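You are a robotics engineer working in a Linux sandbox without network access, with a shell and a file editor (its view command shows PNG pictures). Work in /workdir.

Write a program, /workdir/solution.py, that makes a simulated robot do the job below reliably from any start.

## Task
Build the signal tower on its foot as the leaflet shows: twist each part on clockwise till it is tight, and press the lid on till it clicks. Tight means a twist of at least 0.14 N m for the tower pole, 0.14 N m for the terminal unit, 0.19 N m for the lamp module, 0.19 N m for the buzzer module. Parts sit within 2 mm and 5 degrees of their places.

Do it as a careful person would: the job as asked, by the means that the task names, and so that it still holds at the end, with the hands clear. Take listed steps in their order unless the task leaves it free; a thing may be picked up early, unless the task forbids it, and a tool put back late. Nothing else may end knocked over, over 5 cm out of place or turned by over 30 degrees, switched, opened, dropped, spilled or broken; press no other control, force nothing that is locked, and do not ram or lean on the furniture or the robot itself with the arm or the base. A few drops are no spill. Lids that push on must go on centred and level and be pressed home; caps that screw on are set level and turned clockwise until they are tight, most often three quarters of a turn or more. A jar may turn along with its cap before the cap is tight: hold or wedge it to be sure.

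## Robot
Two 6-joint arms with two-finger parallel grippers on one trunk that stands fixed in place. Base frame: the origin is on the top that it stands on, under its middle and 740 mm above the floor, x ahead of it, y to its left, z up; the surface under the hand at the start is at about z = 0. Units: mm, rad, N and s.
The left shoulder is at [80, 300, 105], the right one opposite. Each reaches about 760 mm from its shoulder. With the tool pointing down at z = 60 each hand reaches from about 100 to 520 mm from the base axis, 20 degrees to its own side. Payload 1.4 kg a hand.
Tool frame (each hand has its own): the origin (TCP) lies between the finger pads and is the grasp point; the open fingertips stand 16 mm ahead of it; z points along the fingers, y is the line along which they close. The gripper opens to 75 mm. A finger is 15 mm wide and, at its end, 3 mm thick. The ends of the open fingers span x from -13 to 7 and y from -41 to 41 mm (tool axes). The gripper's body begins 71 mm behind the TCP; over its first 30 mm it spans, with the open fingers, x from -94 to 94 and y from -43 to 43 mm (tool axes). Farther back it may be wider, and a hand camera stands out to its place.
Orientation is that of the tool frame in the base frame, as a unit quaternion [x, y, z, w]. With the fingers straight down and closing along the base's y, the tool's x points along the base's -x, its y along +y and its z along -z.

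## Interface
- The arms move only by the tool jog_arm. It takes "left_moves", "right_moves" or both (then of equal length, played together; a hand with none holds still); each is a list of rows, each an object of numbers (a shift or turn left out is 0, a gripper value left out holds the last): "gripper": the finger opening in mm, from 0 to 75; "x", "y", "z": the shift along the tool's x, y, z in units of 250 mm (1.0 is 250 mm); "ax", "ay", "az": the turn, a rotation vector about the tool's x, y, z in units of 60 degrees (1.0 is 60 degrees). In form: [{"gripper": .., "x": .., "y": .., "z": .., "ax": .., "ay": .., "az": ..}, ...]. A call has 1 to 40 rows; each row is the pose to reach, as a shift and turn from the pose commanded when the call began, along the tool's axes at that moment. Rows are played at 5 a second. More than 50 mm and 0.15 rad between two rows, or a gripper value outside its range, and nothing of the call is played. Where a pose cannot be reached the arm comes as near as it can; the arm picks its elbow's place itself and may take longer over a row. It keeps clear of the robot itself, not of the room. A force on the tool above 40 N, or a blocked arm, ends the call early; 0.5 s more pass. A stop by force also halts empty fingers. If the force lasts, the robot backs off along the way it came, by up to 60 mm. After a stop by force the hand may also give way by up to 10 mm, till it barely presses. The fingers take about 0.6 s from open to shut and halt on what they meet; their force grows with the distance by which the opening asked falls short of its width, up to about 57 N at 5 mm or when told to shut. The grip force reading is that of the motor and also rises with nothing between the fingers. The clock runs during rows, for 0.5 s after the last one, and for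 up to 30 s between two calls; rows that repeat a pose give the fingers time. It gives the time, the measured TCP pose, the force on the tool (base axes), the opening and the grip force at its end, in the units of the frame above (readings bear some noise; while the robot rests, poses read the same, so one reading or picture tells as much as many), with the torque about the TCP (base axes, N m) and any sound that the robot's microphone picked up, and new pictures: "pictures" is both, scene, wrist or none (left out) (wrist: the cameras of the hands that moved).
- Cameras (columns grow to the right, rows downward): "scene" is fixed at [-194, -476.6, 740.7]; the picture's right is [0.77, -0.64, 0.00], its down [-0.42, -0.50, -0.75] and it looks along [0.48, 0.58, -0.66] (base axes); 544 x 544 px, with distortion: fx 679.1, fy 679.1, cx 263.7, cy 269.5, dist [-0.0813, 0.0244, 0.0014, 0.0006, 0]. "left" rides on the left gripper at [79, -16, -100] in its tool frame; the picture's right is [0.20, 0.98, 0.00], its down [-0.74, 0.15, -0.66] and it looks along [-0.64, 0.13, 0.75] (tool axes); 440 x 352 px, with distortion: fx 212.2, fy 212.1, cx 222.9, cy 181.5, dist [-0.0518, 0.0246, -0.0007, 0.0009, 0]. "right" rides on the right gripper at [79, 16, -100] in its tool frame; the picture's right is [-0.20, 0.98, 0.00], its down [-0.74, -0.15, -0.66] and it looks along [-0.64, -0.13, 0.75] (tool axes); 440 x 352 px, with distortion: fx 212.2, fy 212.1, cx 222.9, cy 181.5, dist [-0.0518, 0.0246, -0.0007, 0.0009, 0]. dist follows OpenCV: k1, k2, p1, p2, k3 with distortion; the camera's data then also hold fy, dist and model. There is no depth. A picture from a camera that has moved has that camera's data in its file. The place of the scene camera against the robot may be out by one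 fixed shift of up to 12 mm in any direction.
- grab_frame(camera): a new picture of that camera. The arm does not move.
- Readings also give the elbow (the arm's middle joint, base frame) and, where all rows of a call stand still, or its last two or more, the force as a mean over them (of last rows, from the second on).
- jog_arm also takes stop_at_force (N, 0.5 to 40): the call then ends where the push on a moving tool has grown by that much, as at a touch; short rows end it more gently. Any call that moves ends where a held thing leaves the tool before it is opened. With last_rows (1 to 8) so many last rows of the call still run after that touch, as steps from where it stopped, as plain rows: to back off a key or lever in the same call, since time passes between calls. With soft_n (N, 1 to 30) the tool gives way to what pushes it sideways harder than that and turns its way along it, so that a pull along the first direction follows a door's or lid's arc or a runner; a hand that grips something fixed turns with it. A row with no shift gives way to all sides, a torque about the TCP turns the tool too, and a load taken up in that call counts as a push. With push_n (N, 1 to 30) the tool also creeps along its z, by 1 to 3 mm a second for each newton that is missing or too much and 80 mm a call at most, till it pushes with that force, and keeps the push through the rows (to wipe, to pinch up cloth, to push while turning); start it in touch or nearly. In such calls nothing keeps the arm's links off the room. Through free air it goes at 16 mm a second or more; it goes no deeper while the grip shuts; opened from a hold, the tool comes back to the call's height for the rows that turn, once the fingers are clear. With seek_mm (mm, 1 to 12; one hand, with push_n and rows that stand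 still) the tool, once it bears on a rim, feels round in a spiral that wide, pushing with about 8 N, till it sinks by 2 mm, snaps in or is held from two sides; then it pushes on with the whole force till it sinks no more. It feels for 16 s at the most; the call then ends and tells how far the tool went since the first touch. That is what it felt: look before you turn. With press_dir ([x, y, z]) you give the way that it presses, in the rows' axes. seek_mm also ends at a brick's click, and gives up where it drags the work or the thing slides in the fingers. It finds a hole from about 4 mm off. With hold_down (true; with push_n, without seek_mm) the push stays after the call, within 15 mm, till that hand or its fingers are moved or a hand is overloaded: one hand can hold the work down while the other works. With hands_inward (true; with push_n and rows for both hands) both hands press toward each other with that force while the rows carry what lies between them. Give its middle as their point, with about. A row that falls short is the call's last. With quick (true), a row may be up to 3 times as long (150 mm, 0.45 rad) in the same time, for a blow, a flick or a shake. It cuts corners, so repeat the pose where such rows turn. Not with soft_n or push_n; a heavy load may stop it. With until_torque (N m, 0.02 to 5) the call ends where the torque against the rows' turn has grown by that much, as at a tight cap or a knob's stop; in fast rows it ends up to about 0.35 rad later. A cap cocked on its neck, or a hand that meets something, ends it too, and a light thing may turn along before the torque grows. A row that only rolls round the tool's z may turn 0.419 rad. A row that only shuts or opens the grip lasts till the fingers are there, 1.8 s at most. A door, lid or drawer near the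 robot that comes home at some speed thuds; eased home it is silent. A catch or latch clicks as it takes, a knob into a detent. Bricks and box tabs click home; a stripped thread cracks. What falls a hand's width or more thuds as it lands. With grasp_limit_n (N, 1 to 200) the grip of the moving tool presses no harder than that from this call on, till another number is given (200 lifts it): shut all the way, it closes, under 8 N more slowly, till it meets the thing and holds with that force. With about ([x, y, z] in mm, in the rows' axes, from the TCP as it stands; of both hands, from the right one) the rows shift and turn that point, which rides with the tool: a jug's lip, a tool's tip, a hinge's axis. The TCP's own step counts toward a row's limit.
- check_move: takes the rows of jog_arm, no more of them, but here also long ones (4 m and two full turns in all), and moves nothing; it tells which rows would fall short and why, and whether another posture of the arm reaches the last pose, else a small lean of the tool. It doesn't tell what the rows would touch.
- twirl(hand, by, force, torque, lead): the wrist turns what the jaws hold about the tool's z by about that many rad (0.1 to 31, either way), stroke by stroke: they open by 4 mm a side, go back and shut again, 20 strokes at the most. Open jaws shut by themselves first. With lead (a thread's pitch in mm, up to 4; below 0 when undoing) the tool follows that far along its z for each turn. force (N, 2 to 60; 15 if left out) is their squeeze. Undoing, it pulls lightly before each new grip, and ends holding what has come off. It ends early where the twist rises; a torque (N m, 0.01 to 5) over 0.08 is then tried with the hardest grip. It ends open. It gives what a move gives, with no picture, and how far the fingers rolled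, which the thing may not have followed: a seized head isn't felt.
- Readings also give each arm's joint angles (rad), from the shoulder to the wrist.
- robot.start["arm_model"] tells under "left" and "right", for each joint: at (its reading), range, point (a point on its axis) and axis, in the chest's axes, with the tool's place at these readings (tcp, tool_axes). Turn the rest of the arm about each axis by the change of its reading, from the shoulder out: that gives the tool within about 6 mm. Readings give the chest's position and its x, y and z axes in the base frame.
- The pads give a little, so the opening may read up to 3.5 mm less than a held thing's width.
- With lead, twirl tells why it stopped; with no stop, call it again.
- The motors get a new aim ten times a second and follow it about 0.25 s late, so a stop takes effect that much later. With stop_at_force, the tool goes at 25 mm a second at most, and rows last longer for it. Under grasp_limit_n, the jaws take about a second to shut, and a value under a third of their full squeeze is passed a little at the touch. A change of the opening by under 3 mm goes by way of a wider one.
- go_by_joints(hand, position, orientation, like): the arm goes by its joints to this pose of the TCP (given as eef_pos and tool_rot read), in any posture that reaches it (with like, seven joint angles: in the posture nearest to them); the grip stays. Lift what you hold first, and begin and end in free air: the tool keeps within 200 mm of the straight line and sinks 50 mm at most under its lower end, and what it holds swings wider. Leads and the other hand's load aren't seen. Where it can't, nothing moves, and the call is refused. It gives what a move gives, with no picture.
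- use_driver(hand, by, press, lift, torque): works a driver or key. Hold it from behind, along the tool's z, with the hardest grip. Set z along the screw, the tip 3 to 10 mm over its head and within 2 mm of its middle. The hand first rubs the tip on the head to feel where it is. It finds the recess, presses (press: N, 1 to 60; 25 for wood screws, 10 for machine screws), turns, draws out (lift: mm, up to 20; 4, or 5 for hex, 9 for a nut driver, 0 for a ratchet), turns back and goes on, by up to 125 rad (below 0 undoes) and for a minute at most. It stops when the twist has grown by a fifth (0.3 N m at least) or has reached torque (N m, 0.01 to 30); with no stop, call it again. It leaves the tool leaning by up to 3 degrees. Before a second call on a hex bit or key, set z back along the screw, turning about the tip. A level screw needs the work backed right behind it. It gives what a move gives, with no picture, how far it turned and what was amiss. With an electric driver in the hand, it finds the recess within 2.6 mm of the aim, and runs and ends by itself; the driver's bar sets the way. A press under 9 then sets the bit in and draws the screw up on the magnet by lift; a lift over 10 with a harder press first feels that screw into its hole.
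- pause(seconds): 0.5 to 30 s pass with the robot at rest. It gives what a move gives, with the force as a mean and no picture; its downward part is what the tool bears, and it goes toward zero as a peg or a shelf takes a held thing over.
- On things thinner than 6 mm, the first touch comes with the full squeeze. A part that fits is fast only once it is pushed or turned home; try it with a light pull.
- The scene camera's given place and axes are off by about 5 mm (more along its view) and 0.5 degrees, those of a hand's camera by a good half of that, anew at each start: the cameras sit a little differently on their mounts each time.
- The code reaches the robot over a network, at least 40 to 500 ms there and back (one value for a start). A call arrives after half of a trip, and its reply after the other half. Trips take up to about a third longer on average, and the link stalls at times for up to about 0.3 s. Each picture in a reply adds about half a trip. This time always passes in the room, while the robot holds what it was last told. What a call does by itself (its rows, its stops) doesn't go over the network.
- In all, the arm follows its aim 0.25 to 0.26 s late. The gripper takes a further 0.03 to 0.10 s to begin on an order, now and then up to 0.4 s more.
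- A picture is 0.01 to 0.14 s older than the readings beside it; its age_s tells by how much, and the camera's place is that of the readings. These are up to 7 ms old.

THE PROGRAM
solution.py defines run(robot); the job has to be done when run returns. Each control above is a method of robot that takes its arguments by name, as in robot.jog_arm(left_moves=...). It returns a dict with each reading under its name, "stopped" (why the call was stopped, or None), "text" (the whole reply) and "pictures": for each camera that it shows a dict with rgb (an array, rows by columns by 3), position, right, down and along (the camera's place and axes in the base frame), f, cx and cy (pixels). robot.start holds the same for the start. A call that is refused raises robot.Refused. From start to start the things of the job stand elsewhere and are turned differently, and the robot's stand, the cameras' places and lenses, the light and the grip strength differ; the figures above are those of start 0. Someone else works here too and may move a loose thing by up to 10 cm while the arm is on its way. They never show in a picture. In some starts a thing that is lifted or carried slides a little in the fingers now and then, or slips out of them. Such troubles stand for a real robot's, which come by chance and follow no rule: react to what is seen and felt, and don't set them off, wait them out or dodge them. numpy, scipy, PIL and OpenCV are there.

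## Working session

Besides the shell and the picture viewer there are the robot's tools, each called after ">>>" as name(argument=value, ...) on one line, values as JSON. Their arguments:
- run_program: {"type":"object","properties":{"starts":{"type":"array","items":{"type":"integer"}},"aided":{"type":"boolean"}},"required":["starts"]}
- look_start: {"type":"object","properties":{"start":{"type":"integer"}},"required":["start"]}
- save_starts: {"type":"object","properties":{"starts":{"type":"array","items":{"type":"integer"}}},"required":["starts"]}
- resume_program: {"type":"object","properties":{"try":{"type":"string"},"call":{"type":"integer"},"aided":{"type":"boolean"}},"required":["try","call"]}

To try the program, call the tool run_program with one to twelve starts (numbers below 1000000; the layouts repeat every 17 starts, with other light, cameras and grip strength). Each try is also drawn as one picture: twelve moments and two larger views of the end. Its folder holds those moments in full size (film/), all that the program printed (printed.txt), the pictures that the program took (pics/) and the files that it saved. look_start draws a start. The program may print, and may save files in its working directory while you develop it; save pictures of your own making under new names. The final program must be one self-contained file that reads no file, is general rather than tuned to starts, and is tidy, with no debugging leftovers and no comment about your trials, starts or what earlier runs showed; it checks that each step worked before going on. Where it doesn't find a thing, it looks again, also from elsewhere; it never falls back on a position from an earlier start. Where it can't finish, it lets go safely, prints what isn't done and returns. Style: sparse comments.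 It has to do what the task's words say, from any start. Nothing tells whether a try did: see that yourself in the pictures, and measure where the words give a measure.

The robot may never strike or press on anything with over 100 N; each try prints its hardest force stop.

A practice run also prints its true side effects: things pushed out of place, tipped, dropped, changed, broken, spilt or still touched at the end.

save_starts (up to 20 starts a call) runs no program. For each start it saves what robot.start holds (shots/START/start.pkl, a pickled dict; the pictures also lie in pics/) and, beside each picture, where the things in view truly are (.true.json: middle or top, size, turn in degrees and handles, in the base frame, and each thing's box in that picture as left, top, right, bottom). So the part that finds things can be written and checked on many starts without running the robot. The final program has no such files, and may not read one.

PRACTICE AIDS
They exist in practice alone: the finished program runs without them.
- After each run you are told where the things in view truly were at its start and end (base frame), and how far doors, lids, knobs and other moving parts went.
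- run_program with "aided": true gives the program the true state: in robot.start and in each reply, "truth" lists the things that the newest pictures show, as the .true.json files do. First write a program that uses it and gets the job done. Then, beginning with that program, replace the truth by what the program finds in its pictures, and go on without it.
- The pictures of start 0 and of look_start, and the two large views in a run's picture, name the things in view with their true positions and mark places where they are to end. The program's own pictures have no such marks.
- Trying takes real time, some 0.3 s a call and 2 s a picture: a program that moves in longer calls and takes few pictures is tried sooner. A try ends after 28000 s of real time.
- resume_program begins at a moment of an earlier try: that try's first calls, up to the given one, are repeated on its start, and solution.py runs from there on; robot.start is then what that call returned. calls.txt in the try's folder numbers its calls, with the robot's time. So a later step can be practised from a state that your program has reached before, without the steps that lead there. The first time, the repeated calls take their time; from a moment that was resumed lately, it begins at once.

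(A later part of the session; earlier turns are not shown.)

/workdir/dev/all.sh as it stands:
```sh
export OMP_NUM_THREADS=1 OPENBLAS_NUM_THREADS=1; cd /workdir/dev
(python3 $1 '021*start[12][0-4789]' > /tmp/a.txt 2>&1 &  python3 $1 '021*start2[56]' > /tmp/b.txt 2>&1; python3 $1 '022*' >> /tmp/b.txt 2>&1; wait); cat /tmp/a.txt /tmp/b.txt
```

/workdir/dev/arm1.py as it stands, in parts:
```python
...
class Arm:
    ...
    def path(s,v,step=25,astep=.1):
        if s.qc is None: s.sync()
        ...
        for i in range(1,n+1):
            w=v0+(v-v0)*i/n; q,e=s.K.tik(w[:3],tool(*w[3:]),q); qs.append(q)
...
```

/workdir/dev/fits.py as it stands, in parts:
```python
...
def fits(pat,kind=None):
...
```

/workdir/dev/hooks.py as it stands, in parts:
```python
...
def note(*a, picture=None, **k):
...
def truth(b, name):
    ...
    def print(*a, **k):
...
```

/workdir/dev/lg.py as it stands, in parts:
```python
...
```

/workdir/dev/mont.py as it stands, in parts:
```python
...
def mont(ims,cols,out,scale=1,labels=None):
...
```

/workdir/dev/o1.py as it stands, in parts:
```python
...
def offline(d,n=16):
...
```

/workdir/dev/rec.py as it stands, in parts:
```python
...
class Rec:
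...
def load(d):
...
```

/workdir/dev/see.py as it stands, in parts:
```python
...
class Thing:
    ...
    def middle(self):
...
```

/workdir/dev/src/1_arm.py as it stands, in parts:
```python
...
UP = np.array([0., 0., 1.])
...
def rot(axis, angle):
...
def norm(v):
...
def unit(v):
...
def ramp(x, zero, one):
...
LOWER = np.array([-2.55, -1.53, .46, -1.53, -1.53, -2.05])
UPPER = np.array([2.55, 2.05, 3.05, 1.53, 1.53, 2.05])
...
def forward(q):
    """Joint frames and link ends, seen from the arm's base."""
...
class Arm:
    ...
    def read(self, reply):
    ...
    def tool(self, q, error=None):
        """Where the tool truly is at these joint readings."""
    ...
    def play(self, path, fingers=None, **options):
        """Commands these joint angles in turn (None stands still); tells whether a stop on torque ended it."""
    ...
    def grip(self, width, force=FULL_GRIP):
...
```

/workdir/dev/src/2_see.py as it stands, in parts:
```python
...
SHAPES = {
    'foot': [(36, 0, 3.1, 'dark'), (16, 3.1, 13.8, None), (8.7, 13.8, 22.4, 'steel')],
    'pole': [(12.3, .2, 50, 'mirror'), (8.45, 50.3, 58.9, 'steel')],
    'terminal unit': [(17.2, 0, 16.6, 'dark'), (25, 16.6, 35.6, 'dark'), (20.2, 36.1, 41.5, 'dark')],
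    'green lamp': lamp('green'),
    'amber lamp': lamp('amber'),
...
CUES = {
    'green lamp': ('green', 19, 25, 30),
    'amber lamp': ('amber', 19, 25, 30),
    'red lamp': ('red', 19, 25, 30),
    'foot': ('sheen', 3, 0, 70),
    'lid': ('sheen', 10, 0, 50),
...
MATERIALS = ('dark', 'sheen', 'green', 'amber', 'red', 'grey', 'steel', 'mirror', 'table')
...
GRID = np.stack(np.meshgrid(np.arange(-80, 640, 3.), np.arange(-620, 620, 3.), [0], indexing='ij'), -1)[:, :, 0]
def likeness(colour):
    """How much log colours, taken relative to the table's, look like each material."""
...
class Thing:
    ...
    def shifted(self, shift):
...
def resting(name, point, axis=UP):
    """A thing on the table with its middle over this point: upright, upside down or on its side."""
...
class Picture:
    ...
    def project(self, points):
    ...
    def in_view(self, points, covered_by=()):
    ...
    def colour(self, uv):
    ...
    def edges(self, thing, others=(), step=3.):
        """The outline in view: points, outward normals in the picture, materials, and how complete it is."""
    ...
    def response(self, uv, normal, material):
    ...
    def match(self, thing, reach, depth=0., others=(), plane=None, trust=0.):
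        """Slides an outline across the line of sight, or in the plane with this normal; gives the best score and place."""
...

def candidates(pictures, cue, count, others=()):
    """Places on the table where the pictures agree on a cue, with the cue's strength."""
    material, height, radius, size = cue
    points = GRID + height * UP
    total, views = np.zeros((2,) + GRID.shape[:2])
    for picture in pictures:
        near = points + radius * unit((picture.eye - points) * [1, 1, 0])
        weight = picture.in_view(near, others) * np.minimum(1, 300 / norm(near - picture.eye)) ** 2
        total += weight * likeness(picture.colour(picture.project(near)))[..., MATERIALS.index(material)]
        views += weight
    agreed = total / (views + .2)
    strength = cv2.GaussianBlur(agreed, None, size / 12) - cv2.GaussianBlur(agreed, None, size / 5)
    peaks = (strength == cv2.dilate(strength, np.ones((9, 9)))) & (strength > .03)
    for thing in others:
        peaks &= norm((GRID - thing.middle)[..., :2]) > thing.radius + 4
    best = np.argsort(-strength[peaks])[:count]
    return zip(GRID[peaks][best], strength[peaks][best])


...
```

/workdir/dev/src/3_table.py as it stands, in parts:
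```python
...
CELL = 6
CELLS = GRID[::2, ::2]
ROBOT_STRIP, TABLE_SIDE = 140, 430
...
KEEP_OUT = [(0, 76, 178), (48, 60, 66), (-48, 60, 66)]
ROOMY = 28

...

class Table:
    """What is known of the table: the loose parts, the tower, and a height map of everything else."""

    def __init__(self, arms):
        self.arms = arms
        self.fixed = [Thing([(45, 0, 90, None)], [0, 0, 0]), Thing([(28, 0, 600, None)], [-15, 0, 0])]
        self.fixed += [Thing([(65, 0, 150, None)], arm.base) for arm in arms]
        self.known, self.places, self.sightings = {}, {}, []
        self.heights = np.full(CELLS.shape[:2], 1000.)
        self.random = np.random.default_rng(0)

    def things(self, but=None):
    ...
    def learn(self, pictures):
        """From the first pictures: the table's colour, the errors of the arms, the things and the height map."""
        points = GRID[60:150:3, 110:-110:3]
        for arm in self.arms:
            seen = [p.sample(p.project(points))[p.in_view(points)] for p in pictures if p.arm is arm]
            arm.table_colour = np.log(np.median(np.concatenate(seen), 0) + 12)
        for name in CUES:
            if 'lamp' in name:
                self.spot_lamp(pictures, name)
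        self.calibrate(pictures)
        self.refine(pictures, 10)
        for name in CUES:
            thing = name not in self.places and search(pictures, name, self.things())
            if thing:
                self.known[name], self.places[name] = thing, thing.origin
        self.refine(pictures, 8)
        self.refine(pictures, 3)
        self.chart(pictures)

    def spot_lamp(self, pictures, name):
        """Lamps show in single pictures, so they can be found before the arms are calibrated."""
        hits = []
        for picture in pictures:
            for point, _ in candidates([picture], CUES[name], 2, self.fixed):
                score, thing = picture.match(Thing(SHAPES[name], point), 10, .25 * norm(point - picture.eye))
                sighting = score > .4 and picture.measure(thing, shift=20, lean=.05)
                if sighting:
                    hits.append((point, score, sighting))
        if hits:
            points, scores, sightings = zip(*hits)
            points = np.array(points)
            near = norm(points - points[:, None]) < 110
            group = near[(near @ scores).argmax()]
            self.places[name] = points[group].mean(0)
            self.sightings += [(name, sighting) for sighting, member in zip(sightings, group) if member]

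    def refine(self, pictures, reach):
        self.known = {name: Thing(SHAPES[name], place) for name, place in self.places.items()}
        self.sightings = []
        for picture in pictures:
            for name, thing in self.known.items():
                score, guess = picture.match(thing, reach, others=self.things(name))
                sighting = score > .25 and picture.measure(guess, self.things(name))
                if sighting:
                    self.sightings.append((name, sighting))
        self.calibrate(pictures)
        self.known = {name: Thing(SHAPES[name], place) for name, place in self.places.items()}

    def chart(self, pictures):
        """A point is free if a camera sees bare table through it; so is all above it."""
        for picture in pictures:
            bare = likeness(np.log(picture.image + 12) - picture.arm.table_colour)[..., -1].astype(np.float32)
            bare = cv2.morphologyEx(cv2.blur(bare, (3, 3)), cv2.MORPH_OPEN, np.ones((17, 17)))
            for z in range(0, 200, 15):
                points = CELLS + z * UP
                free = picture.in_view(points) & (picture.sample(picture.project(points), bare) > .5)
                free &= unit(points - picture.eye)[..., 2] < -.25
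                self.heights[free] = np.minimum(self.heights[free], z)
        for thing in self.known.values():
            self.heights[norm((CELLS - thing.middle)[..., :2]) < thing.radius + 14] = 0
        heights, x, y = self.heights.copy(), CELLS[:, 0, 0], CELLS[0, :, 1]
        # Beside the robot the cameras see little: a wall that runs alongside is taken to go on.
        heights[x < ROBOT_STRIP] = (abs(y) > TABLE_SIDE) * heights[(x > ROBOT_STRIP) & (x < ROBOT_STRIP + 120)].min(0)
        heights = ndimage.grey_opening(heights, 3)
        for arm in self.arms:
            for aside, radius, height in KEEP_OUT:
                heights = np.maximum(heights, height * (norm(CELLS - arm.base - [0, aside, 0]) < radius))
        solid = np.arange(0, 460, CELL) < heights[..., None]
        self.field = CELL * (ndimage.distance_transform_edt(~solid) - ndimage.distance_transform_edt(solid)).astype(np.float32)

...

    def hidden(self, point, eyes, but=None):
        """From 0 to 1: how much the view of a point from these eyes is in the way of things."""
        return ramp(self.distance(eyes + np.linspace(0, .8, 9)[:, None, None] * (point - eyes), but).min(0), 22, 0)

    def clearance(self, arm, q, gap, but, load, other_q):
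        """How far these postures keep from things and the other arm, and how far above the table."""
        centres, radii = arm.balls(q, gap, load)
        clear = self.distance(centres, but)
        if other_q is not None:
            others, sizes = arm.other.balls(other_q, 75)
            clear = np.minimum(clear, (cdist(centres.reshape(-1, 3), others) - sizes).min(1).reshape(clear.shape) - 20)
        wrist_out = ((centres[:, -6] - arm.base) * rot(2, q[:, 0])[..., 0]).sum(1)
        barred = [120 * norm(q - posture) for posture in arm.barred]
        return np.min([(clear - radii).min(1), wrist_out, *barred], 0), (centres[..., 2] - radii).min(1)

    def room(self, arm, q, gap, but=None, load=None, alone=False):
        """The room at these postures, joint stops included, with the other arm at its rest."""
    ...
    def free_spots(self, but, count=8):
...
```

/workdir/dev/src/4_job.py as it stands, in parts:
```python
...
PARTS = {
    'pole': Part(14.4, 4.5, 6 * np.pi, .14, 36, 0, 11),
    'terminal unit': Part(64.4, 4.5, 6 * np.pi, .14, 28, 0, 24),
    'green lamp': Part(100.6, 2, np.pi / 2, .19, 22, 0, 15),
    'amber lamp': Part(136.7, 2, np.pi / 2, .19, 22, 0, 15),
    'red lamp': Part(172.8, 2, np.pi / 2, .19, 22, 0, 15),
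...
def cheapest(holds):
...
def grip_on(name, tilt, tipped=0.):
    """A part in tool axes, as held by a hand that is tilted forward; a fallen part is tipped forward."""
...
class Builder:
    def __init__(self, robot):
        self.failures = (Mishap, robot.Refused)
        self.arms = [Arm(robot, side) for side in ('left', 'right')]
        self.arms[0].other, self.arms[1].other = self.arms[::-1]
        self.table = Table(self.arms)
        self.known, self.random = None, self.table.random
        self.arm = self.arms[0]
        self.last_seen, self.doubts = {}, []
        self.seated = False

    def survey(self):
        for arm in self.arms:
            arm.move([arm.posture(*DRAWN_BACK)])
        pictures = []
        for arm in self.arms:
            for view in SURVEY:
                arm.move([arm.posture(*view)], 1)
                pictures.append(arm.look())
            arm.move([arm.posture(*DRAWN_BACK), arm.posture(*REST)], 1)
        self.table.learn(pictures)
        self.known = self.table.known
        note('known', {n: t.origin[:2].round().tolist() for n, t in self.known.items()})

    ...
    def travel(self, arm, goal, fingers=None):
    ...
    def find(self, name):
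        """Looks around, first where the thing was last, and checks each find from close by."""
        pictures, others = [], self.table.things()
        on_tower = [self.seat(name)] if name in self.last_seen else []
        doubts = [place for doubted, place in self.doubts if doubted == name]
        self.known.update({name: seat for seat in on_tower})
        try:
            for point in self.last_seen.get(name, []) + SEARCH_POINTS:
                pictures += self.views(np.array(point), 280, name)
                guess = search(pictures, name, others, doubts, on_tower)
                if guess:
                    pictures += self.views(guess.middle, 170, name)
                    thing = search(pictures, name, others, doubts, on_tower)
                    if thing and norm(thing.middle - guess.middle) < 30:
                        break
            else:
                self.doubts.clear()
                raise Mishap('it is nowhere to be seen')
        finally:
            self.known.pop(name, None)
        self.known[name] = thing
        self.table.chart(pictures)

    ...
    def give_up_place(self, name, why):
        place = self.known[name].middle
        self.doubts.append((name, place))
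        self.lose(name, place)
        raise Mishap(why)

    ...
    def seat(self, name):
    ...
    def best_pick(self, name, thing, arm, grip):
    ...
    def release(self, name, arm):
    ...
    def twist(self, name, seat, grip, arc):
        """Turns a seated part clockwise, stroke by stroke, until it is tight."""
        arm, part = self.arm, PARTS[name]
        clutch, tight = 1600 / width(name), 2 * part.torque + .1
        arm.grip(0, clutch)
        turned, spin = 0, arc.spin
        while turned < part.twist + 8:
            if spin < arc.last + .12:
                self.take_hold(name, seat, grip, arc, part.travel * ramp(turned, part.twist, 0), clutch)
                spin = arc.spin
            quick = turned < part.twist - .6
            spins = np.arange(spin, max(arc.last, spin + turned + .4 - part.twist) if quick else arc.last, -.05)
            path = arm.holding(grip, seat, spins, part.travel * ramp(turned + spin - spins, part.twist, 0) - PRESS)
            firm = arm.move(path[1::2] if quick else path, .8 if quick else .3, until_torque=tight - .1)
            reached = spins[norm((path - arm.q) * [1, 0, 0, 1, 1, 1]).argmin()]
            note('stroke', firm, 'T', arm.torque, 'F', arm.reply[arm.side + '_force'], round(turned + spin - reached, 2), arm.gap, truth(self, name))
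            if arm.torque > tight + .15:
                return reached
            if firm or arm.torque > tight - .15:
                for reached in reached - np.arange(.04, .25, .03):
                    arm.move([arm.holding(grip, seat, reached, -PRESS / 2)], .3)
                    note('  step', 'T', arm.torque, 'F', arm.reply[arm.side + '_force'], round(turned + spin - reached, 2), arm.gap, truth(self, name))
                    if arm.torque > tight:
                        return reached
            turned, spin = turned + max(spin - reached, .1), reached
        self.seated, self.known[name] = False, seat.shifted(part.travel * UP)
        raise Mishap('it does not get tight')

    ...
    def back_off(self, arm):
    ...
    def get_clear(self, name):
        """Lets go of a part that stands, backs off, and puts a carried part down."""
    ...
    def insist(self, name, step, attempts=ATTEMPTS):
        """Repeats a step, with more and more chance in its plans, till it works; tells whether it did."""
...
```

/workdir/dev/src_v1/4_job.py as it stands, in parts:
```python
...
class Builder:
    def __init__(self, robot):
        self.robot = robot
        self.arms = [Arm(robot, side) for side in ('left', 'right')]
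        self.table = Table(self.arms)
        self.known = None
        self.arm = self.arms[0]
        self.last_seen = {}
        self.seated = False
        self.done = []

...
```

```bash
cd /workdir; grep -B4 '>>>' runs/036_start6/notes.txt | cut -c1-150 | head -16; python3 dev/lg.py 036_start6 240 262 | grep -B1 -A0 reach | cut -c1-330; echo; python3 dev/lg.py 036_start9 200 208 terminal | cut -c1-200; grep -B3 '>>> t' runs/036_start9/notes.txt | cut -c1-150; python3 dev/lg.py 030_start1 216 221 terminal | cut -c1-200
```

```text
[223] on tower amber lamp 0.65 [-0.1  0.2  0.8] | true [300.0, 20.0, 158.0] yaw -179.0 tilt 0
[224] plan red lamp 1.5 left [ 0.7   0.55 -2.06] [ 0.93  0.13 -1.85] None
[224] route 0.15 10.4 0.0 [10.4 23.2] 1.6 1.4
[226] locate red lamp 0.6 [-1.7 -0.   0.3] False | true [138.0, -184.0, 21.0] yaw 28.0 tilt 0
>>> red lamp: the arm fell short
[231] plan red lamp 1.6 left [ 0.84  0.46 -2.06] [ 1.11  0.19 -1.85] None
[231] route 0.15 22.8 0.7 [22.8 23.3] 1.0 0.4
[233] locate red lamp 0.63 [-0.1 -0.6  0. ] False | true [138.0, -184.0, 21.0] yaw 28.0 tilt 0
>>> red lamp: the arm fell short
[238] plan red lamp 1.9 left [ 0.84  0.84 -2.26] [ 1.11  0.19 -1.85] None
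[238] route 0 18.5 1.1 [18.5 24. ] 0.3 0.3
[240] locate red lamp 0.62 [ 0.4 -0.  -0.2] False | true [138.0, -184.0, 21.0] yaw 28.0 tilt 0
[242] locate red lamp 0.73 [-0.4 -1.2 -0.1] False | true [138.0, -184.0, 21.0] yaw 28.0 tilt 0
>>> red lamp: the arm fell short
--
[347] press 16 snap [-0.3, -0.6, 8.1] | true [300.0, 21.0, 254.0] yaw -60.0 tilt 0
244 jog l 2 t 509.6 [125.1, -199.6, 42.1] gap 72.0 F [-2.0, 4.0, 1.0]   []
     ["left hand out of reach, approached as far as the arm can: row 1 (row 1: the arm would meet the robot's body; short by 5.0 mm and 0.017 rad)"] [ 1.27  0.53  0.    1.67  0.28  0.86 -0.78]

200 jog l 3 t 418.3 [302.9, 137.3, 83.2] gap 71.8 F [1.0, 0.0, 0.0]   [([300.0, 120.0, 86.0], 0)]
201 jog l 24 t 423.7 [308.5, 135.4, 89.3] gap 71.8 F [-2.0, 5.0, -3.0]   [([300.0, 120.0, 86.0], 0)]
202 jog l 2 t 424.7 [307.9, 137.3, 89.2] gap 71.8 F [0.0, -0.0, 1.0]   [([300.0, 120.0, 86.0], 0)]
203 jog l 3 t 426.8 [308.4, 137.2, 89.1] gap 48.8 F [0.0, -1.0, 3.0]   [([300.0, 120.0, 86.0], 0)]
204 jog l 6 t 429.0 [307.2, 137.1, 85.6] gap 48.8 F [1.0, -4.0, 4.0]   [([300.0, 120.0, 86.0], 0)]
205 jog l 40 t 437.6 [308.1, 133.7, 81.0] gap 49.0 F [-2.0, -1.0, -1.0]   [([300.0, 120.0, 85.0], 0)]
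206 jog l 40 t 447.1 [299.9, 106.3, 87.8] gap 20.2 F [-5.0, -5.0, -0.0]   [([300.0, 120.0, 85.0], 0)]
207 jog l 8 t 448.8 [295.7, 104.0, 90.6] gap 0.0 F [2.0, -1.0, 1.0]  stopped in row 6 (left hand): the held thing left the tool;  [([300.0, 120.0, 85.0], 0)]
208 go_ l 0 t 449.5 [295.3, 103.5, 90.8] gap 0.0 F [-0.0, 0.0, 1.0]   [([300.0, 120.0, 85.0], 0)]
[197]   step T 0.09 F [3.3, -2.5, 2.2] 15.72 48.8 | true [300.0, 120.0, 86.0] yaw -111.0 tilt 0
[198] stroke False T 0.08 F [-2.6, 0.0, 0.9] 17.97 48.8 | true [300.0, 120.0, 86.0] yaw 121.0 tilt 0
[204] stroke False T 0.09 F [1.0, -4.3, 4.5] 18.42 48.8 | true [300.0, 120.0, 86.0] yaw 95.0 tilt 0
>>> terminal unit: stopped in row 6 (left hand): the held thing left the tool; the commanded pose is now the measured one
216 jog r 3 t 471.3 [300.7, -82.7, 92.5] gap 48.9 F [-4.0, -2.0, 0.0]   [([300.0, -80.0, 86.0], 0)]
217 jog r 3 t 472.6 [299.1, -81.7, 92.8] gap 48.9 F [4.0, 0.0, 6.0]   [([300.0, -80.0, 86.0], 0)]
218 jog r 40 t 481.3 [298.3, -75.8, 92.9] gap 48.9 F [5.0, 1.0, 4.0]   [([300.0, -80.0, 85.0], 0)]
219 jog r 40 t 490.1 [323.3, -71.0, 96.4] gap 35.6 F [4.0, -3.0, -2.0]   [([300.0, -80.0, 85.0], 0)]
220 jog r 38 t 491.9 [331.0, -75.1, 103.6] gap 0.0 F [1.0, 0.0, 0.0]  stopped in row 6 (right hand): the held thing left the tool; [([300.0, -80.0, 85.0], 0)]
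221 go_ r 0 t 492.7 [331.4, -75.5, 103.7] gap 0.0 F [-0.0, -1.0, -1.0]   [([300.0, -80.0, 85.0], 0)]
```

```bash
cd /workdir; grep -B5 -A3 '>>> [ta]' runs/036_start8/notes.txt | cut -c1-150; grep -vE 'route|stroke|tower 0' runs/036_start10/notes.txt | sed -n 5,32p | cut -c1-150
```

```text
[112] offset [ 0.8  0.2 25.4] [-1.7  0.6] | true [250.0, -30.0, 111.0] yaw 82.0 tilt 9
[120] follow terminal unit [0.61 0.5 ] [-2.6 -1.2  1. ] [-0.5 -0.2  0.4] [-1.1 -0.  -0. ] 48.3
[120] tower 0.58 [-0.4 -0.4  0.2] [-0.1  0.3] [252.7 -23.6   0. ]
[120] offset [-0.3  1.  12.8] [-0.9 -0.2] | true [250.0, -29.0, 98.0] yaw 82.0 tilt 7
[122] follow terminal unit [0.6  0.52] [ 0.7 -0.  -0.2] [-0.3 -0.2  0.3] [-0.5 -0.4 -0. ] 48.3
>>> terminal unit: the tower is not to be seen
[124] route 0.3 23.2 0.0 [28.9 23.2] 3.2 2.6
[132] plan terminal unit 3.4 left [0.14 0.04 0.1 ] [ 3.33  0.41 -2.47] None
[132] route 0 25.9 1.6 [44.2 25.9] 0.9 0.9
--
[242] on tower green lamp 0.71 [ 0.4 -0.1  1.4] | true [250.0, -30.0, 122.0] yaw 68.0 tilt 0
[243] plan amber lamp 1.4 left [ 0.84  0.29 -1.08] [ 1.11 -0.01 -2.06] None
[243] route 0.15 12.6 0.0 [12.6 37. ] 2.0 1.8
[244] route 0.15 24.0 0.0 [47.2 24. ] 1.9 1.7
[246] locate amber lamp 0.11 False False | true [344.0, 95.0, 21.0] yaw -26.0 tilt 0
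>>> amber lamp: it is not where it was
[249] route 0 30.5 0.0 [45.2 49. ] 1.5 1.5
[251] route 0.15 30.0 0.0 [50. 30.] 2.7 2.6
[253] search amber lamp [(0.37, [347.0, 101.0]), (0.08, [407.0, -441.0]), (0.05, [419.0, -459.0])]
[38] search pole [(0.28, [-19.0, 37.0]), (0.16, [166.0, -585.0]), (0.11, [-25.0, -29.0])]
[38] known {'green lamp': [249.0, -43.0], 'amber lamp': [165.0, -2.0], 'red lamp': [221.0, -144.0], 'foot': [250.0, 71.0], 'lid': [256.0, -282.0], 'bu
[38] plan pole inf left [-0.56   inf -3.14] [inf  0.  0.] None
>>> pole: no hand can take it to the tower
[42] search pole [(0.22, [-2.0, 48.0]), (0.17, [104.0, -105.0]), (0.16, [193.0, -408.0])]
[46] search pole [(0.23, [-9.0, 40.0]), (0.19, [254.0, -410.0]), (0.14, [333.0, 215.0])]
[46] plan pole inf left [-0.56   inf -3.14] [inf  0.  0.] None
>>> pole: no hand can take it to the tower
[53] search pole [(0.18, [343.0, 191.0]), (0.17, [342.0, 0.0]), (0.13, [340.0, 50.0])]
[57] search pole [(0.17, [342.0, 26.0]), (0.17, [342.0, -1.0]), (0.16, [359.0, 70.0])]
[61] search pole [(0.18, [218.0, -280.0]), (0.15, [444.0, -180.0]), (0.15, [367.0, 64.0])]
[66] search pole [(0.15, [444.0, -179.0]), (0.13, [55.0, -138.0]), (0.11, [172.0, -584.0])]
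[71] search pole [(0.15, [444.0, -179.0]), (0.13, [55.0, -138.0]), (0.11, [172.0, -584.0])]
[76] search pole [(0.16, [441.0, -176.0]), (0.13, [55.0, -138.0]), (0.11, [172.0, -584.0])]
[76] plan pole 9.7 right [0.98 2.39 0.88] [1.83 1.28 0.  ] [160. 145.   0.]
[78] locate pole 0.29 [-10.1  12.9  -0.1] False | true [394.0, 7.0, 30.0] yaw 96.0 tilt 0
>>> pole: it has been moved
[81] plan pole 10.4 right [0.98 3.05 0.49] [1.83 1.28 0.  ] [160. 145.   0.]
[83] locate pole 0.25 [14.2 -2.4  0.1] False | true [394.0, 7.0, 30.0] yaw 96.0 tilt 0
>>> pole: it has been moved
[86] plan pole inf left [-0.56   inf -3.14] [inf  0.  0.] None
>>> pole: no hand can take it to the tower
[93] search pole [(0.25, [393.0, 9.0]), (0.13, [405.0, -73.0]), (0.11, [395.0, 79.0])]
[97] search pole [(0.29, [393.0, 7.0]), (0.11, [348.0, 357.0]), (0.11, [140.0, 131.0])]
[97] plan pole 5.0 left [ 0.7   1.77 -0.59] [ 3.27  0.26 -2.44] None
[100] locate pole 0.49 [-0.6  2.5 -0.5] False | true [394.0, 7.0, 30.0] yaw 96.0 tilt 0
[102] locate pole 0.67 [-0.6 -0.3 -0.3] False | true [394.0, 7.0, 30.0] yaw 96.0 tilt 0
[108] follow pole [0.58 0.53] [ 1.4 -1.   0.2] [ 0.2 -0.2 -0.3] [-0.3  0.1 -0. ] 23.5
```

```bash
cd /workdir; cat > dev/tq.py <<'EOF'
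import sys,glob; sys.path.insert(0,'/workdir/dev')
from rec import load
import numpy as np
L=load(glob.glob('/workdir/runs/'+sys.argv[1])[0]); a,b=int(sys.argv[2]),int(sys.argv[3]); key=sys.argv[4]
for i in range(a,b+1):
    n,k,r=L[i]; side='left' if 'left_moves' in k or k.get('hand')=='left' else 'right'
    T=[(t['centre'][2],t['yaw']) for t in r.get('truth',[]) if key in t['name']]
    print(i,len(k.get(side+'_moves',[])),{x:round(float(k[x]),2) for x in k if x in('until_torque','grasp_limit_n')},r[side+'_eef_pos'],'gap',r[side+'_finger_gap'],'G',r[side+'_grip_force'],'Tq',r[side+'_torque'],np.round(r[side+'_joint angles'][4:],2),(r['stopped'] or '')[:50],T)
EOF
python3 dev/tq.py 036_start9 203 207 terminal; python3 dev/tq.py 036_start9 218 226 terminal; python3 dev/tq.py 030_start1 216 220 terminal;  python3 dev/tq.py 030_start1 232 238 terminal; grep -h -B3 'on tower' runs/036*/notes.txt | grep -E 'stroke|step|on tower' | cut -c1-75 | awk '/on tower/{print $4,$5; next} {printf "%s:%s ",$2,($2=="stroke"?$3"/"$5:$4)}' | sort -k3 | column -c 200 | head -40
```

```text
203 3 {'grasp_limit_n': 32.0} [308.4, 137.2, 89.1] gap 48.8 G 28.9 Tq [0.08, 0.12, -0.02] [1.2  2.05 1.41]  [(86.0, 121.0)]
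204 6 {'until_torque': 0.28} [307.2, 137.1, 85.6] gap 48.8 G 28.2 Tq [0.14, 0.02, 0.09] [0.99 1.97 0.92]  [(86.0, 95.0)]
205 40 {'until_torque': 0.28} [308.1, 133.7, 81.0] gap 49.0 G 29.7 Tq [0.06, -0.02, 0.91] [0.79 1.6  0.01]  [(85.0, 57.0)]
206 40 {'until_torque': 0.28} [299.9, 106.3, 87.8] gap 20.2 G 4.9 Tq [-0.02, -0.35, 0.07] [ 1.05  1.11 -1.14]  [(85.0, 57.0)]
207 8 {'until_torque': 0.28} [295.7, 104.0, 90.6] gap 0.0 G 45.5 Tq [-0.01, 0.08, -0.03] [ 1.1   1.08 -1.24] stopped in row 6 (left hand): the held thing left  [(85.0, 57.0)]
218 3 {'grasp_limit_n': 15.0} [305.6, 134.6, 91.7] gap 49.5 G 9.6 Tq [-0.1, -0.03, 0.04] [1.25 1.91 1.4 ]  [(85.0, 57.0)]
219 3 {'grasp_limit_n': 32.0} [305.5, 134.5, 91.7] gap 49.0 G 29.1 Tq [-0.07, 0.02, -0.03] [1.25 1.91 1.4 ]  [(85.0, 57.0)]
220 29 {'until_torque': 0.28} [305.2, 135.4, 90.5] gap 49.0 G 29.6 Tq [0.03, 0.03, -0.2] [1.22 1.9  1.36] stopped in row 3 (left hand): the torque grew by t [(85.0, 58.0)]
221 0 {} [305.3, 135.5, 90.3] gap 49.0 G 29.7 Tq [0.08, 0.1, -0.1] [1.22 1.9  1.36]  [(85.0, 58.0)]
222 3 {} [305.3, 135.2, 90.3] gap 49.0 G 29.3 Tq [-0.02, 0.22, 0.59] [1.22 1.9  1.36]  [(85.0, 57.0)]
223 1 {} [305.5, 135.7, 90.3] gap 49.0 G 29.3 Tq [0.05, 0.1, 0.22] [1.22 1.9  1.36]  [(85.0, 57.0)]
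224 3 {'grasp_limit_n': 200.0} [305.5, 135.7, 90.4] gap 72.0 G 0.0 Tq [-0.01, -0.03, 0.01] [1.22 1.9  1.36]  [(85.0, 57.0)]
225 1 {} [305.5, 135.7, 90.4] gap 72.0 G 0.1 Tq [0.0, 0.0, 0.01] [1.22 1.9  1.36]  [(85.0, 57.0)]
226 4 {} [306.5, 136.0, 129.5] gap 72.0 G 0.0 Tq [-0.07, -0.06, 0.06] [1.37 1.9  1.31]  [(85.0, 57.0)]
216 3 {'grasp_limit_n': 32.26} [300.7, -82.7, 92.5] gap 48.9 G 29.7 Tq [0.1, -0.06, -0.03] [ 1.25  1.14 -1.61]  [(86.0, -13.0)]
217 3 {'until_torque': 0.28} [299.1, -81.7, 92.8] gap 48.9 G 29.2 Tq [-0.15, 0.18, 0.05] [ 1.16  1.14 -1.45]  [(86.0, -22.0)]
218 40 {'until_torque': 0.28} [298.3, -75.8, 92.9] gap 48.9 G 30.1 Tq [-0.09, 0.24, 1.22] [ 0.76  1.35 -0.5 ]  [(85.0, -57.0)]
219 40 {'until_torque': 0.28} [323.3, -71.0, 96.4] gap 35.6 G 20.1 Tq [0.1, 0.02, 0.08] [0.71 1.86 0.62]  [(85.0, -56.0)]
220 38 {'until_torque': 0.28} [331.0, -75.1, 103.6] gap 0.0 G 39.3 Tq [-0.05, 0.01, -0.09] [0.75 1.93 0.73] stopped in row 6 (right hand): the held thing left [(85.0, -56.0)]
232 3 {'grasp_limit_n': 32.26} [302.2, -80.8, 99.7] gap 49.1 G 28.4 Tq [-0.05, 0.12, -0.03] [ 1.2   1.56 -1.93]  [(85.0, -56.0)]
233 40 {'until_torque': 0.28} [303.0, -81.7, 99.8] gap 49.1 G 29.1 Tq [0.32, -0.12, -0.01] [ 1.21  1.57 -1.92] stopped in row 3 (right hand): the torque grew by  [(85.0, -56.0)]
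234 0 {} [303.0, -81.6, 99.9] gap 49.1 G 29.3 Tq [0.28, -0.14, 0.06] [ 1.21  1.57 -1.92]  [(85.0, -56.0)]
235 2 {} [302.8, -81.6, 99.1] gap 49.1 G 29.0 Tq [-0.15, 0.28, 0.32] [ 1.2   1.57 -1.91]  [(85.0, -57.0)]
236 3 {} [302.8, -81.6, 99.1] gap 49.1 G 29.0 Tq [-0.13, 0.22, 0.52] [ 1.2   1.57 -1.91]  [(85.0, -57.0)]
237 1 {} [302.7, -81.6, 99.8] gap 49.1 G 28.9 Tq [-0.06, 0.1, 0.1] [ 1.2   1.57 -1.91]  [(85.0, -57.0)]
238 3 {'grasp_limit_n': 200.0} [302.6, -81.5, 99.9] gap 72.0 G 0.1 Tq [0.01, 0.03, 0.02] [ 1.2   1.57 -1.91]  [(85.0, -56.0)]bash: column: command not found
```

```bash
cd /workdir/dev; rm -f v.png; cat > t15.py <<'EOF'
from o1 import *
from mont import mont
from fits import fits
np.set_printoptions(precision=2,suppress=True,linewidth=200)
b,pics=offline('/workdir/runs/036_start10')
pics+=[f['p'] for f in fits('036_start10','look') if f['n'] in (40,42,51,53,91,93,95,97)]
t=Thing(SHAPES['pole'],[393,7,0]); ims=[];lab=[]
for i,p in enumerate(pics):
    if not p.in_view(t.middle[None])[0]: continue
    c=np.clip(p.project(t.middle).astype(int),45,[395,307]); im=p.lens['rgb'][:,:,::-1]
    s=p.match(t,4)[0]; g=likeness(p.colour(p.project(np.array([[393,7,55.]]))))[0,5]
    ims.append(cv2.resize(im[c[1]-45:c[1]+45,c[0]-45:c[0]+45][::-1,::-1],None,fx=2.4,fy=2.4,interpolation=cv2.INTER_CUBIC)); lab.append('%d s%.2f g%.2f'%(i,s,g))
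mont(ims,7,'v.png',1,lab)
print([(p[:2].tolist(),round(float(c),2)) for p,c in candidates(pics[:16],CUES['pole'],25,b.table.things('pole'))])
EOF
python3 t15.py | tail -1
```

```text
[([97.0, 223.0], 0.32), ([100.0, -215.0], 0.32), ([79.0, 217.0], 0.31), ([154.0, -599.0], 0.26), ([196.0, -554.0], 0.24), ([-80.0, 100.0], 0.23), ([241.0, -548.0], 0.23), ([-29.0, 40.0], 0.2), ([274.0, -557.0], 0.2), ([457.0, -182.0], 0.2), ([385.0, 10.0], 0.19), ([151.0, -416.0], 0.19), ([-29.0, -41.0], 0.18), ([-11.0, -62.0], 0.17), ([307.0, -458.0], 0.17), ([262.0, -512.0], 0.17), ([148.0, -452.0], 0.17), ([394.0, -482.0], 0.17), ([166.0, -491.0], 0.17), ([175.0, -383.0], 0.16), ([529.0, -530.0], 0.16), ([448.0, 199.0], 0.16), ([-56.0, 232.0], 0.16), ([205.0, -614.0], 0.15), ([562.0, -410.0], 0.14)]
```

View /workdir/dev/v.png

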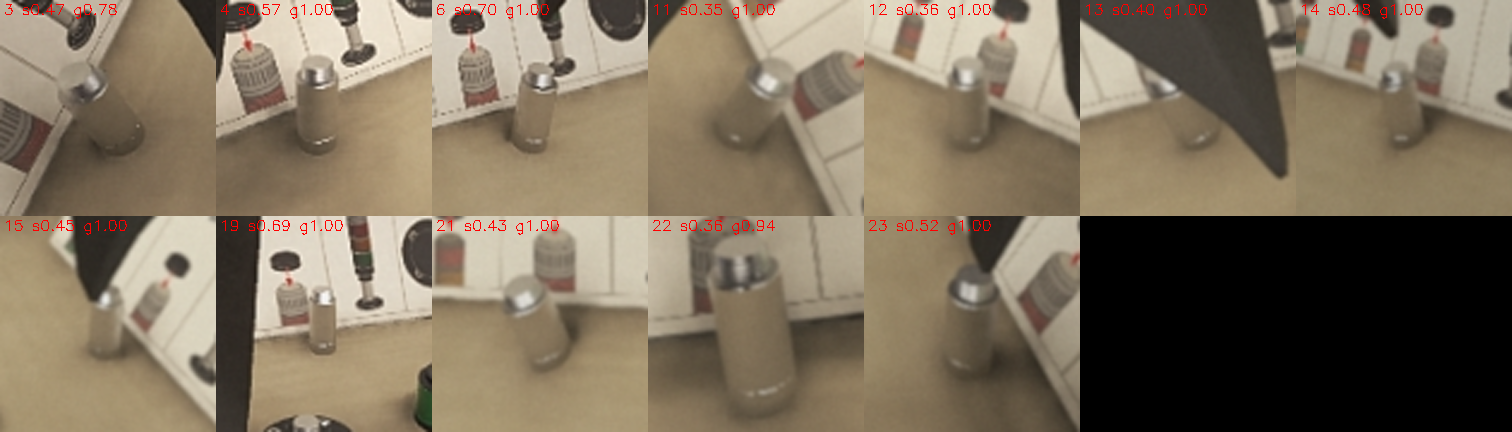

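```bash
cd /workdir/dev; python3 - <<'EOF'
def sub(f,a,b):
    s=open(f).read(); assert s.count(a)==1,(f,a,s.count(a)); open(f,'w').write(s.replace(a,b))
s=open('src/2_see.py').read(); open('src/2_see.py','w').write(s[:s.index('def candidates(')])
f='src/3_table.py'
sub(f,'''class Table:''','''def distance_field(heights):
    solid = np.arange(0, 460, CELL) < heights[..., None]
    return CELL * (ndimage.distance_transform_edt(~solid) - ndimage.distance_transform_edt(solid)).astype(np.float32)


def look_up(field, points):
    cells = ((points - CELLS[0, 0]) / CELL).round().astype(int)[..., :field.ndim]
    return field[tuple(np.moveaxis(np.clip(cells, 0, np.array(field.shape) - 1), -1, 0))]


class Table:''')
sub(f,'''        self.known, self.places, self.sightings = {}, {}, []
''','''        self.keep_out = distance_field(np.max([height * (norm(CELLS - arm.base - [0, aside, 0]) < radius)
                                               for arm in arms for aside, radius, height in KEEP_OUT], 0))
        self.known, self.places, self.sightings, self.doubts = {}, {}, [], []
''')
sub(f,'''        self.refine(pictures, 10)
        for name in CUES:
            thing = name not in self.places and search(pictures, name, self.things())
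            if thing:
                self.known[name], self.places[name] = thing, thing.origin
        self.refine(pictures, 8)
        self.refine(pictures, 3)
        self.chart(pictures)
''','''        self.refine(pictures, 10)
        self.chart(pictures)
        for name in CUES:
            thing = name not in self.places and self.search(pictures, name)
            if thing:
                self.known[name], self.places[name] = thing, thing.origin
        self.refine(pictures, 8)
        self.refine(pictures, 3)
        self.heights[:] = UNSEEN
        self.chart(pictures)

    def candidates(self, pictures, cue, count, but):
        """Places where the pictures agree on a cue, with the cue's strength."""
        material, height, radius, size = cue
        points = GRID + height * UP
        total, views = np.zeros((2,) + GRID.shape[:2])
        for picture in pictures:
            near = points + radius * unit((picture.eye - points) * [1, 1, 0])
            weight = picture.in_view(near, self.things(but)) * np.minimum(1, 300 / norm(near - picture.eye)) ** 2
            total += weight * likeness(picture.colour(picture.project(near)))[..., MATERIALS.index(material)]
            views += weight
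        agreed = total / (views + .2)
        strength = cv2.GaussianBlur(agreed, None, size / 12) - cv2.GaussianBlur(agreed, None, size / 5)
        peaks = (strength == cv2.dilate(strength, np.ones((9, 9)))) & (strength > .03) & (look_up(self.keep_out, GRID) > 12)
        for thing in self.things(but):
            peaks &= norm((GRID - thing.middle)[..., :2]) > thing.radius + 6
        best = np.argsort(-strength[peaks])[:count]
        return zip(GRID[peaks][best], strength[peaks][best])

    def bare_around(self, thing):
        ring = thing.middle + rot(2, np.arange(24) * np.pi / 12) @ [thing.radius + 22, 0, 0]
        return np.mean(look_up(self.heights, ring) <= 15)

    def agreement(self, pictures, thing, but, reach=14):
        """Slides a thing over the table to where the pictures agree best with its outline; gives score and place."""
        span = np.arange(-reach, reach + 1, 2.)
        shifts = np.stack(np.meshgrid(span, span, [0]), -1).reshape(-1, 3)
        total, views = np.zeros((len(span), len(span))), .15
        for picture in pictures:
            points, normal, material, share = picture.edges(thing, self.things(but), 5.)
            if share > .45:
                weight = share * min(1, 300 / norm(picture.eye - thing.origin)) ** 2
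                scores = picture.response(picture.project(points + shifts[:, None]), normal, material).mean(1)
                total += weight * cv2.dilate(scores.reshape(total.shape), cv2.getStructuringElement(cv2.MORPH_CROSS, (3, 3)))
                views += weight
        total = cv2.GaussianBlur(total, (3, 3), .5) / views
        return total.max(), thing.shifted(shifts[total.argmax()])

    def search(self, pictures, name, on_tower=()):
        """The likeliest place of a thing, or None."""
        found = []
        for point, cue in self.candidates(pictures, CUES[name], 40, name):
            thing = resting(name, point)
            if self.bare_around(thing) > .4:
                score, thing = self.agreement(pictures, thing, name)
                doubts = sum(doubted == name and norm((place - thing.middle)[:2]) < 25 for doubted, place in self.doubts)
                found.append((score * ramp(self.bare_around(thing), .4, .8) * cue ** .3 * .5 ** doubts, thing))
        note('search', name, len(found), [(round(float(s), 2), t.origin[:2].round().tolist()) for s, t in sorted(found, key=lambda f: -f[0])[:3]])
        score, thing = max(found, key=lambda f: f[0], default=(0, None))
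        return thing if score > .15 else None
''')
sub(f,"candidates([picture], CUES[name], 2, self.fixed)","self.candidates([picture], CUES[name], 2, name)")
sub(f,"np.full(CELLS.shape[:2], 1000.)","np.full(CELLS.shape[:2], UNSEEN)")
sub(f,"ROOMY = 28","ROOMY, UNSEEN = 28, 1000")
s=open(f).read(); a=s.index("        heights[x < ROBOT_STRIP] ="); b=s.index("    def hidden")
s=s[:a]+'''        heights[x < ROBOT_STRIP] = (abs(y) > TABLE_SIDE) * heights[x > ROBOT_STRIP].min(0)
        self.field = distance_field(ndimage.grey_opening(heights, 3))

    def distance(self, points, but=None):
        return np.min([look_up(self.field, points)] + [thing.distance(points) for thing in self.things(but)], 0)

'''+s[b:]
open(f,'w').write(s)
sub(f,'''        clear = self.distance(centres, but)
''','''        as_read = centres + (forward(q)[1][4] + arm.base - arm.tool(q)[0])[:, None]
        clear = np.minimum(self.distance(centres, but), look_up(self.keep_out, as_read))
''')
f='src/4_job.py'
sub(f,"28, 0, 24),","23, 0, 24),")
sub(f,"        self.last_seen, self.doubts = {}, []\n","        self.last_seen = {}\n")
sub(f,'''        pictures, others = [], self.table.things()
        on_tower = [self.seat(name)] if name in self.last_seen else []
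        doubts = [place for doubted, place in self.doubts if doubted == name]
''','''        pictures = []
        on_tower = [self.seat(name)] if name in self.last_seen else []
''')
sub(f,"guess = search(pictures, name, others, doubts, on_tower)","guess = self.table.search(pictures, name, on_tower)")
sub(f,"thing = search(pictures, name, others, doubts, on_tower)","thing = self.table.search(pictures, name, on_tower)")
sub(f,"self.doubts.clear()","self.table.doubts.clear()")
sub(f,"self.doubts.append","self.table.doubts.append")
sub(f,'''            spins = np.arange(spin, max(arc.last, spin + turned + .4 - part.twist) if quick else arc.last, -.05)''','''            stroke = part.twist - .4 - turned if quick and turned else .4
            spins = np.arange(spin, max(arc.last, spin - stroke), -.05)''')
EOF
cat > c1.py <<'EOF'

def run(robot):
    global _out, _robot
    _out, _robot = open('notes.txt', 'w'), Rec(robot)
    b = Builder(_robot); b.survey(); _robot._b = b
    rng = np.random.default_rng(int(abs(robot.start['left_eef_pos'][0]) * 10))
    pickle.dump(b.table.heights, open('heights.pkl', 'wb'))
    for name in PARTS:
        b._name = name
        try:
            pick = cheapest([b.best_pick(name, b.known[name], arm, grip_on(name, t)) for arm in b.arms for t in (.42, .56, .7, .84)])
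            b.pick(name, pick); arm = b.arm
            spot = b.table.free_spots(name)[0]
            q = rng.uniform(LOWER + .15, UPPER - .15, (600000, 6)); p, R = arm.tool(q)
            ok = (norm((p - spot)[:, :2]) < 70) & (p[:, 2] < 130) & (p[:, 2] > 50); q, R = q[ok], R[ok]
            ok = b.table.room(arm, q, 75, load=arm.held) > 28; q, R = q[ok], R[ok]
            i = ((R @ arm.held.axis)[:, 2] + rng.uniform(0, .5, len(q))).argmin()
            b.travel(arm, q[i]); where = arm.tool(arm.q)[0]
            arm.held = None; b.release(name, arm); arm.play([None] * 10)
            t = min([t for t in arm.reply['truth'] if truth(b, name) and str(t['centre']) in truth(b, name)], key=lambda t: 0, default=None)
            note('dropped', name, where, (R[i] @ pick.grip.axis)[2], truth(b, name))
            b.back_off(arm)
            b.views(where * [1, 1, 0], 280, name)
            key = {'pole': 'tower pole', 'lid': 'tower lid', 'buzzer': 'buzzer module'}.get(name, 'lamp module' if 'lamp' in name else name)
            T = [t for t in arm.reply['truth'] + b.arm.reply['truth'] if t['name'] == key and all(norm((t['centre'] - k.middle)[:2]) > 25 for k in b.known.values())]
            if T:
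                c = np.array(T[0]['centre']); note('landed', name, T[0]['centre'], T[0]['yaw'], T[0]['tilt'])
                b.views(c, 170, name)
                b.known[name] = Thing([(32, 0, 50, None)], c * [1, 1, 0])
        except b.failures as m:
            note('>>>', name, m); b.insist(name, lambda _: b.get_clear(name), 2)
EOF
python3 build.py c1.py; bash all.sh o1.py > /tmp/o1.txt; grep -E 'search|Error|MISS' /tmp/o1.txt | python3 -c "
import sys,re,collections
R=collections.defaultdict(list)
for l in sys.stdin:
    m=re.match(r'\[0\] search (.*?) (\d+) (\[.*)',l)
    if not m: print(l); continue
    v=eval(m.group(3))+[(0,0)]*2; R[m.group(1)].append('%.2f/%.2f'%(v[0][0],v[1][0]))
for n,v in R.items(): print(n,' '.join(v).replace('0.','.'))"; grep -vE 'search|^[0-9]' /tmp/o1.txt | awk '/runs/{printf "\n%s ",substr($1,length($1)-1)} /plan/{n=($3=="terminal"||$4=="lamp")?5:4; printf "%s%s ",$n,($NF=="None"?"":"*")} !/runs|plan/{printf "%s | ",$0}'
```

```text
foot .60/.20 .56/.27 .57/.26 .56/.18 .56/.21 .61/.26 .56/.18 .59/.17 .61/.21 .61/.22 .62/.30 .62/.33 .62/.24 .64/.29 .62/.34 .67/.32 .65/.31
lid .63/.31 .61/.39 .60/.38 .55/.29 .63/.33 .66/.35 .62/.25 .61/.29 .63/.37 .68/.29 .63/.38 .68/.40 .70/.39 .66/.38 .67/.42 .66/.47 .67/.43
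buzzer .38/.28 .33/.15 .25/.12 .29/.20 .32/.25 .37/.28 .36/.18 .42/.32 .42/.34 .39/.26 .37/.14 .34/.12 .36/.24 .38/.16 .27/.15 .41/.17 .43/.16
terminal unit .43/.22 .38/.16 .49/.19 .45/.16 .43/.18 .49/.20 .43/.20 .39/.20 .38/.17 .28/.20 .51/.14 .53/.19 .53/.21 .41/.23 .45/.19 .60/.23 .48/.21
pole .42/.26 .27/.19 .31/.24 .38/.17 .26/.24 .41/.29 .35/.26 .37/.23 .30/.18 .28/.26 .41/.19 .41/.23 .40/.25 .31/.31 .35/.23 .40/.23 .35/.25

17 2.2 3.1 1.3 1.3 1.4 2.3 1.0 
18 2.7 3.5 4.6 1.4 1.4 1.6 1.0 
19 2.4 3.1 1.3 1.3 1.5 1.5 1.0 
20 2.7 3.5 1.3 1.4 1.4 2.6 1.0 
21 4.7 3.9 1.4 1.4 1.5 1.6 1.0 
22 2.3 3.0 1.3 5.0 1.5 1.8 1.0 
23 2.7 3.3 1.3 5.5 2.1 1.5 1.0 
24 3.5 3.4 1.4 1.4 1.4 1.8 1.1 
27 5.2 3.5 1.4 1.3 1.4 1.7 1.3 
28 2.5 3.8 1.3 1.3 1.6 2.1 2.3 
25 2.3 3.4 1.6 1.4 1.4 1.6 1.1 
26 6.9 3.6 10.5 1.4 1.5 2.3 1.0 
29 3.4 3.3 1.3 1.3 1.4 5.8 1.0 
30 inf pole no hand can take it to the tower | 3.4 1.4 2.1 1.4 1.5 1.0 
31 2.7 3.5 1.3 2.9 1.4 1.6 1.0 
32 2.4 3.6 1.3 1.3 1.4 1.5 1.0 
33 2.3 3.4 1.3 1.4 1.4 1.8 1.0 
```

```bash
cd /workdir/dev; grep 'search pole' /tmp/o1.txt | cut -c17-130 | head -17; cat > o4.py <<'EOF'
from o1 import *
def agreement(self, pictures, thing, but, reach=14):
    span = np.arange(-reach, reach + 1, 2.)
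    shifts = np.stack(np.meshgrid(span, span, [0]), -1).reshape(-1, 3)
    total, views = np.zeros((len(span), len(span))), .15
    for picture in pictures:
        points, normal, material, share = picture.edges(thing, self.things(but), 5.)
        if share > .45:
            weight = share * min(1, 300 / norm(picture.eye - thing.origin)) ** 2
            scores = picture.response(picture.project(points + shifts[:, None]), normal, material).mean(1)
            total += weight * cv2.dilate(scores.reshape(total.shape), cv2.getStructuringElement(cv2.MORPH_CROSS, (3, 3)))
            views += weight
    total = cv2.GaussianBlur(total, (3, 3), .5) / views
    return total.max()-total.mean(), thing.shifted(shifts[total.argmax()])
Table.agreement=agreement
_s=Table.search
def search(self,*a):
    src=sol.note; r=[]
    return _s(self,*a)
import inspect
exec(inspect.getsource(_s).replace('    def search','def search').replace('\n    ','\n').replace('> .15','> .05'),sol.__dict__); Table.search=sol.search
for d in sorted(glob.glob('/workdir/runs/'+sys.argv[1])): offline(d,14)
EOF
cat > sc.py <<'EOF'
import sys,re,collections
R=collections.defaultdict(list)
for l in sys.stdin:
    m=re.match(r'\[0\] search (.*?) (\d+) (\[.*)',l)
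    if not m: print(l); continue
    v=eval(m.group(3))+[(0,0)]*2; R[m.group(1)].append('%.2f/%.2f'%(v[0][0],v[1][0]))
for n,v in R.items(): print(n,' '.join(v).replace('0.','.'))
EOF
bash all.sh o4.py | python3 sc.py
```

```text
27 [(0.42, [244.0, 43.0]), (0.26, [-24.0, 36.0]), (0.2, [488.0, -72.0])]
35 [(0.27, [296.0, 115.0]), (0.19, [-25.0, 29.0]), (0.16, [479.0, 65.0])]
35 [(0.31, [359.0, -32.0]), (0.24, [-19.0, 46.0]), (0.22, [488.0, 29.0])]
34 [(0.38, [190.0, -191.0]), (0.17, [-24.0, 32.0]), (0.16, [228.0, -416.0])]
28 [(0.26, [366.0, 147.0]), (0.24, [-20.0, 38.0]), (0.16, [453.0, -440.0])]
32 [(0.41, [175.0, -66.0]), (0.29, [-26.0, 34.0]), (0.25, [500.0, 112.0])]
33 [(0.35, [196.0, 177.0]), (0.26, [-41.0, 28.0]), (0.26, [-32.0, 38.0])]
27 [(0.37, [418.0, -119.0]), (0.23, [-20.0, 36.0]), (0.23, [430.0, 14.0])]
26 [(0.3, [392.0, 7.0]), (0.18, [394.0, -493.0]), (0.14, [540.0, -397.0])]
27 [(0.28, [181.0, -383.0]), (0.26, [105.0, -14.0]), (0.18, [416.0, -232.0])]
33 [(0.41, [147.0, -40.0]), (0.19, [-13.0, 48.0]), (0.17, [189.0, -454.0])]
28 [(0.41, [207.0, 64.0]), (0.23, [56.0, 3.0]), (0.22, [450.0, -456.0])]
27 [(0.4, [324.0, 52.0]), (0.25, [-22.0, 34.0]), (0.25, [444.0, -454.0])]
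34 [(0.31, [-36.0, 36.0]), (0.31, [240.0, -257.0]), (0.28, [-29.0, 44.0])]
30 [(0.35, [358.0, -135.0]), (0.23, [429.0, -502.0]), (0.18, [-17.0, -38.0])]
31 [(0.4, [225.0, -207.0]), (0.23, [583.0, -439.0]), (0.22, [-23.0, 33.0])]
26 [(0.35, [308.0, 273.0]), (0.25, [425.0, 290.0]), (0.23, [444.0, -442.0])]
foot .34/.06 .33/.09 .33/.11 .31/.05 .32/.07 .32/.09 .33/.05 .32/.05 .33/.08 .33/.06 .33/.11 .34/.13 .33/.06 .35/.10 .35/.12 .36/.11 .34/.14
lid .38/.10 .37/.12 .37/.13 .33/.08 .38/.12 .32/.14 .39/.10 .37/.14 .38/.21 .40/.12 .39/.16 .36/.17 .39/.13 .35/.18 .37/.16 .39/.16 .38/.17
buzzer .18/.12 .14/.06 .10/.08 .14/.08 .16/.12 .18/.11 .18/.12 .18/.15 .18/.15 .18/.09 .16/.08 .18/.06 .14/.10 .17/.11 .10/.05 .17/.09 .19/.06
terminal unit .20/.05 .15/.05 .25/.05 .21/.07 .21/.05 .22/.04 .21/.11 .23/.06 .23/.06 .13/.09 .24/.06 .23/.06 .22/.04 .19/.10 .21/.03 .27/.04 .22/.04
pole .23/.11 .14/.09 .14/.11 .23/.09 .12/.12 .23/.13 .22/.13 .17/.10 .13/.06 .17/.12 .26/.09 .24/.07 .18/.13 .16/.15 .17/.09 .21/.12 .16/.13
```

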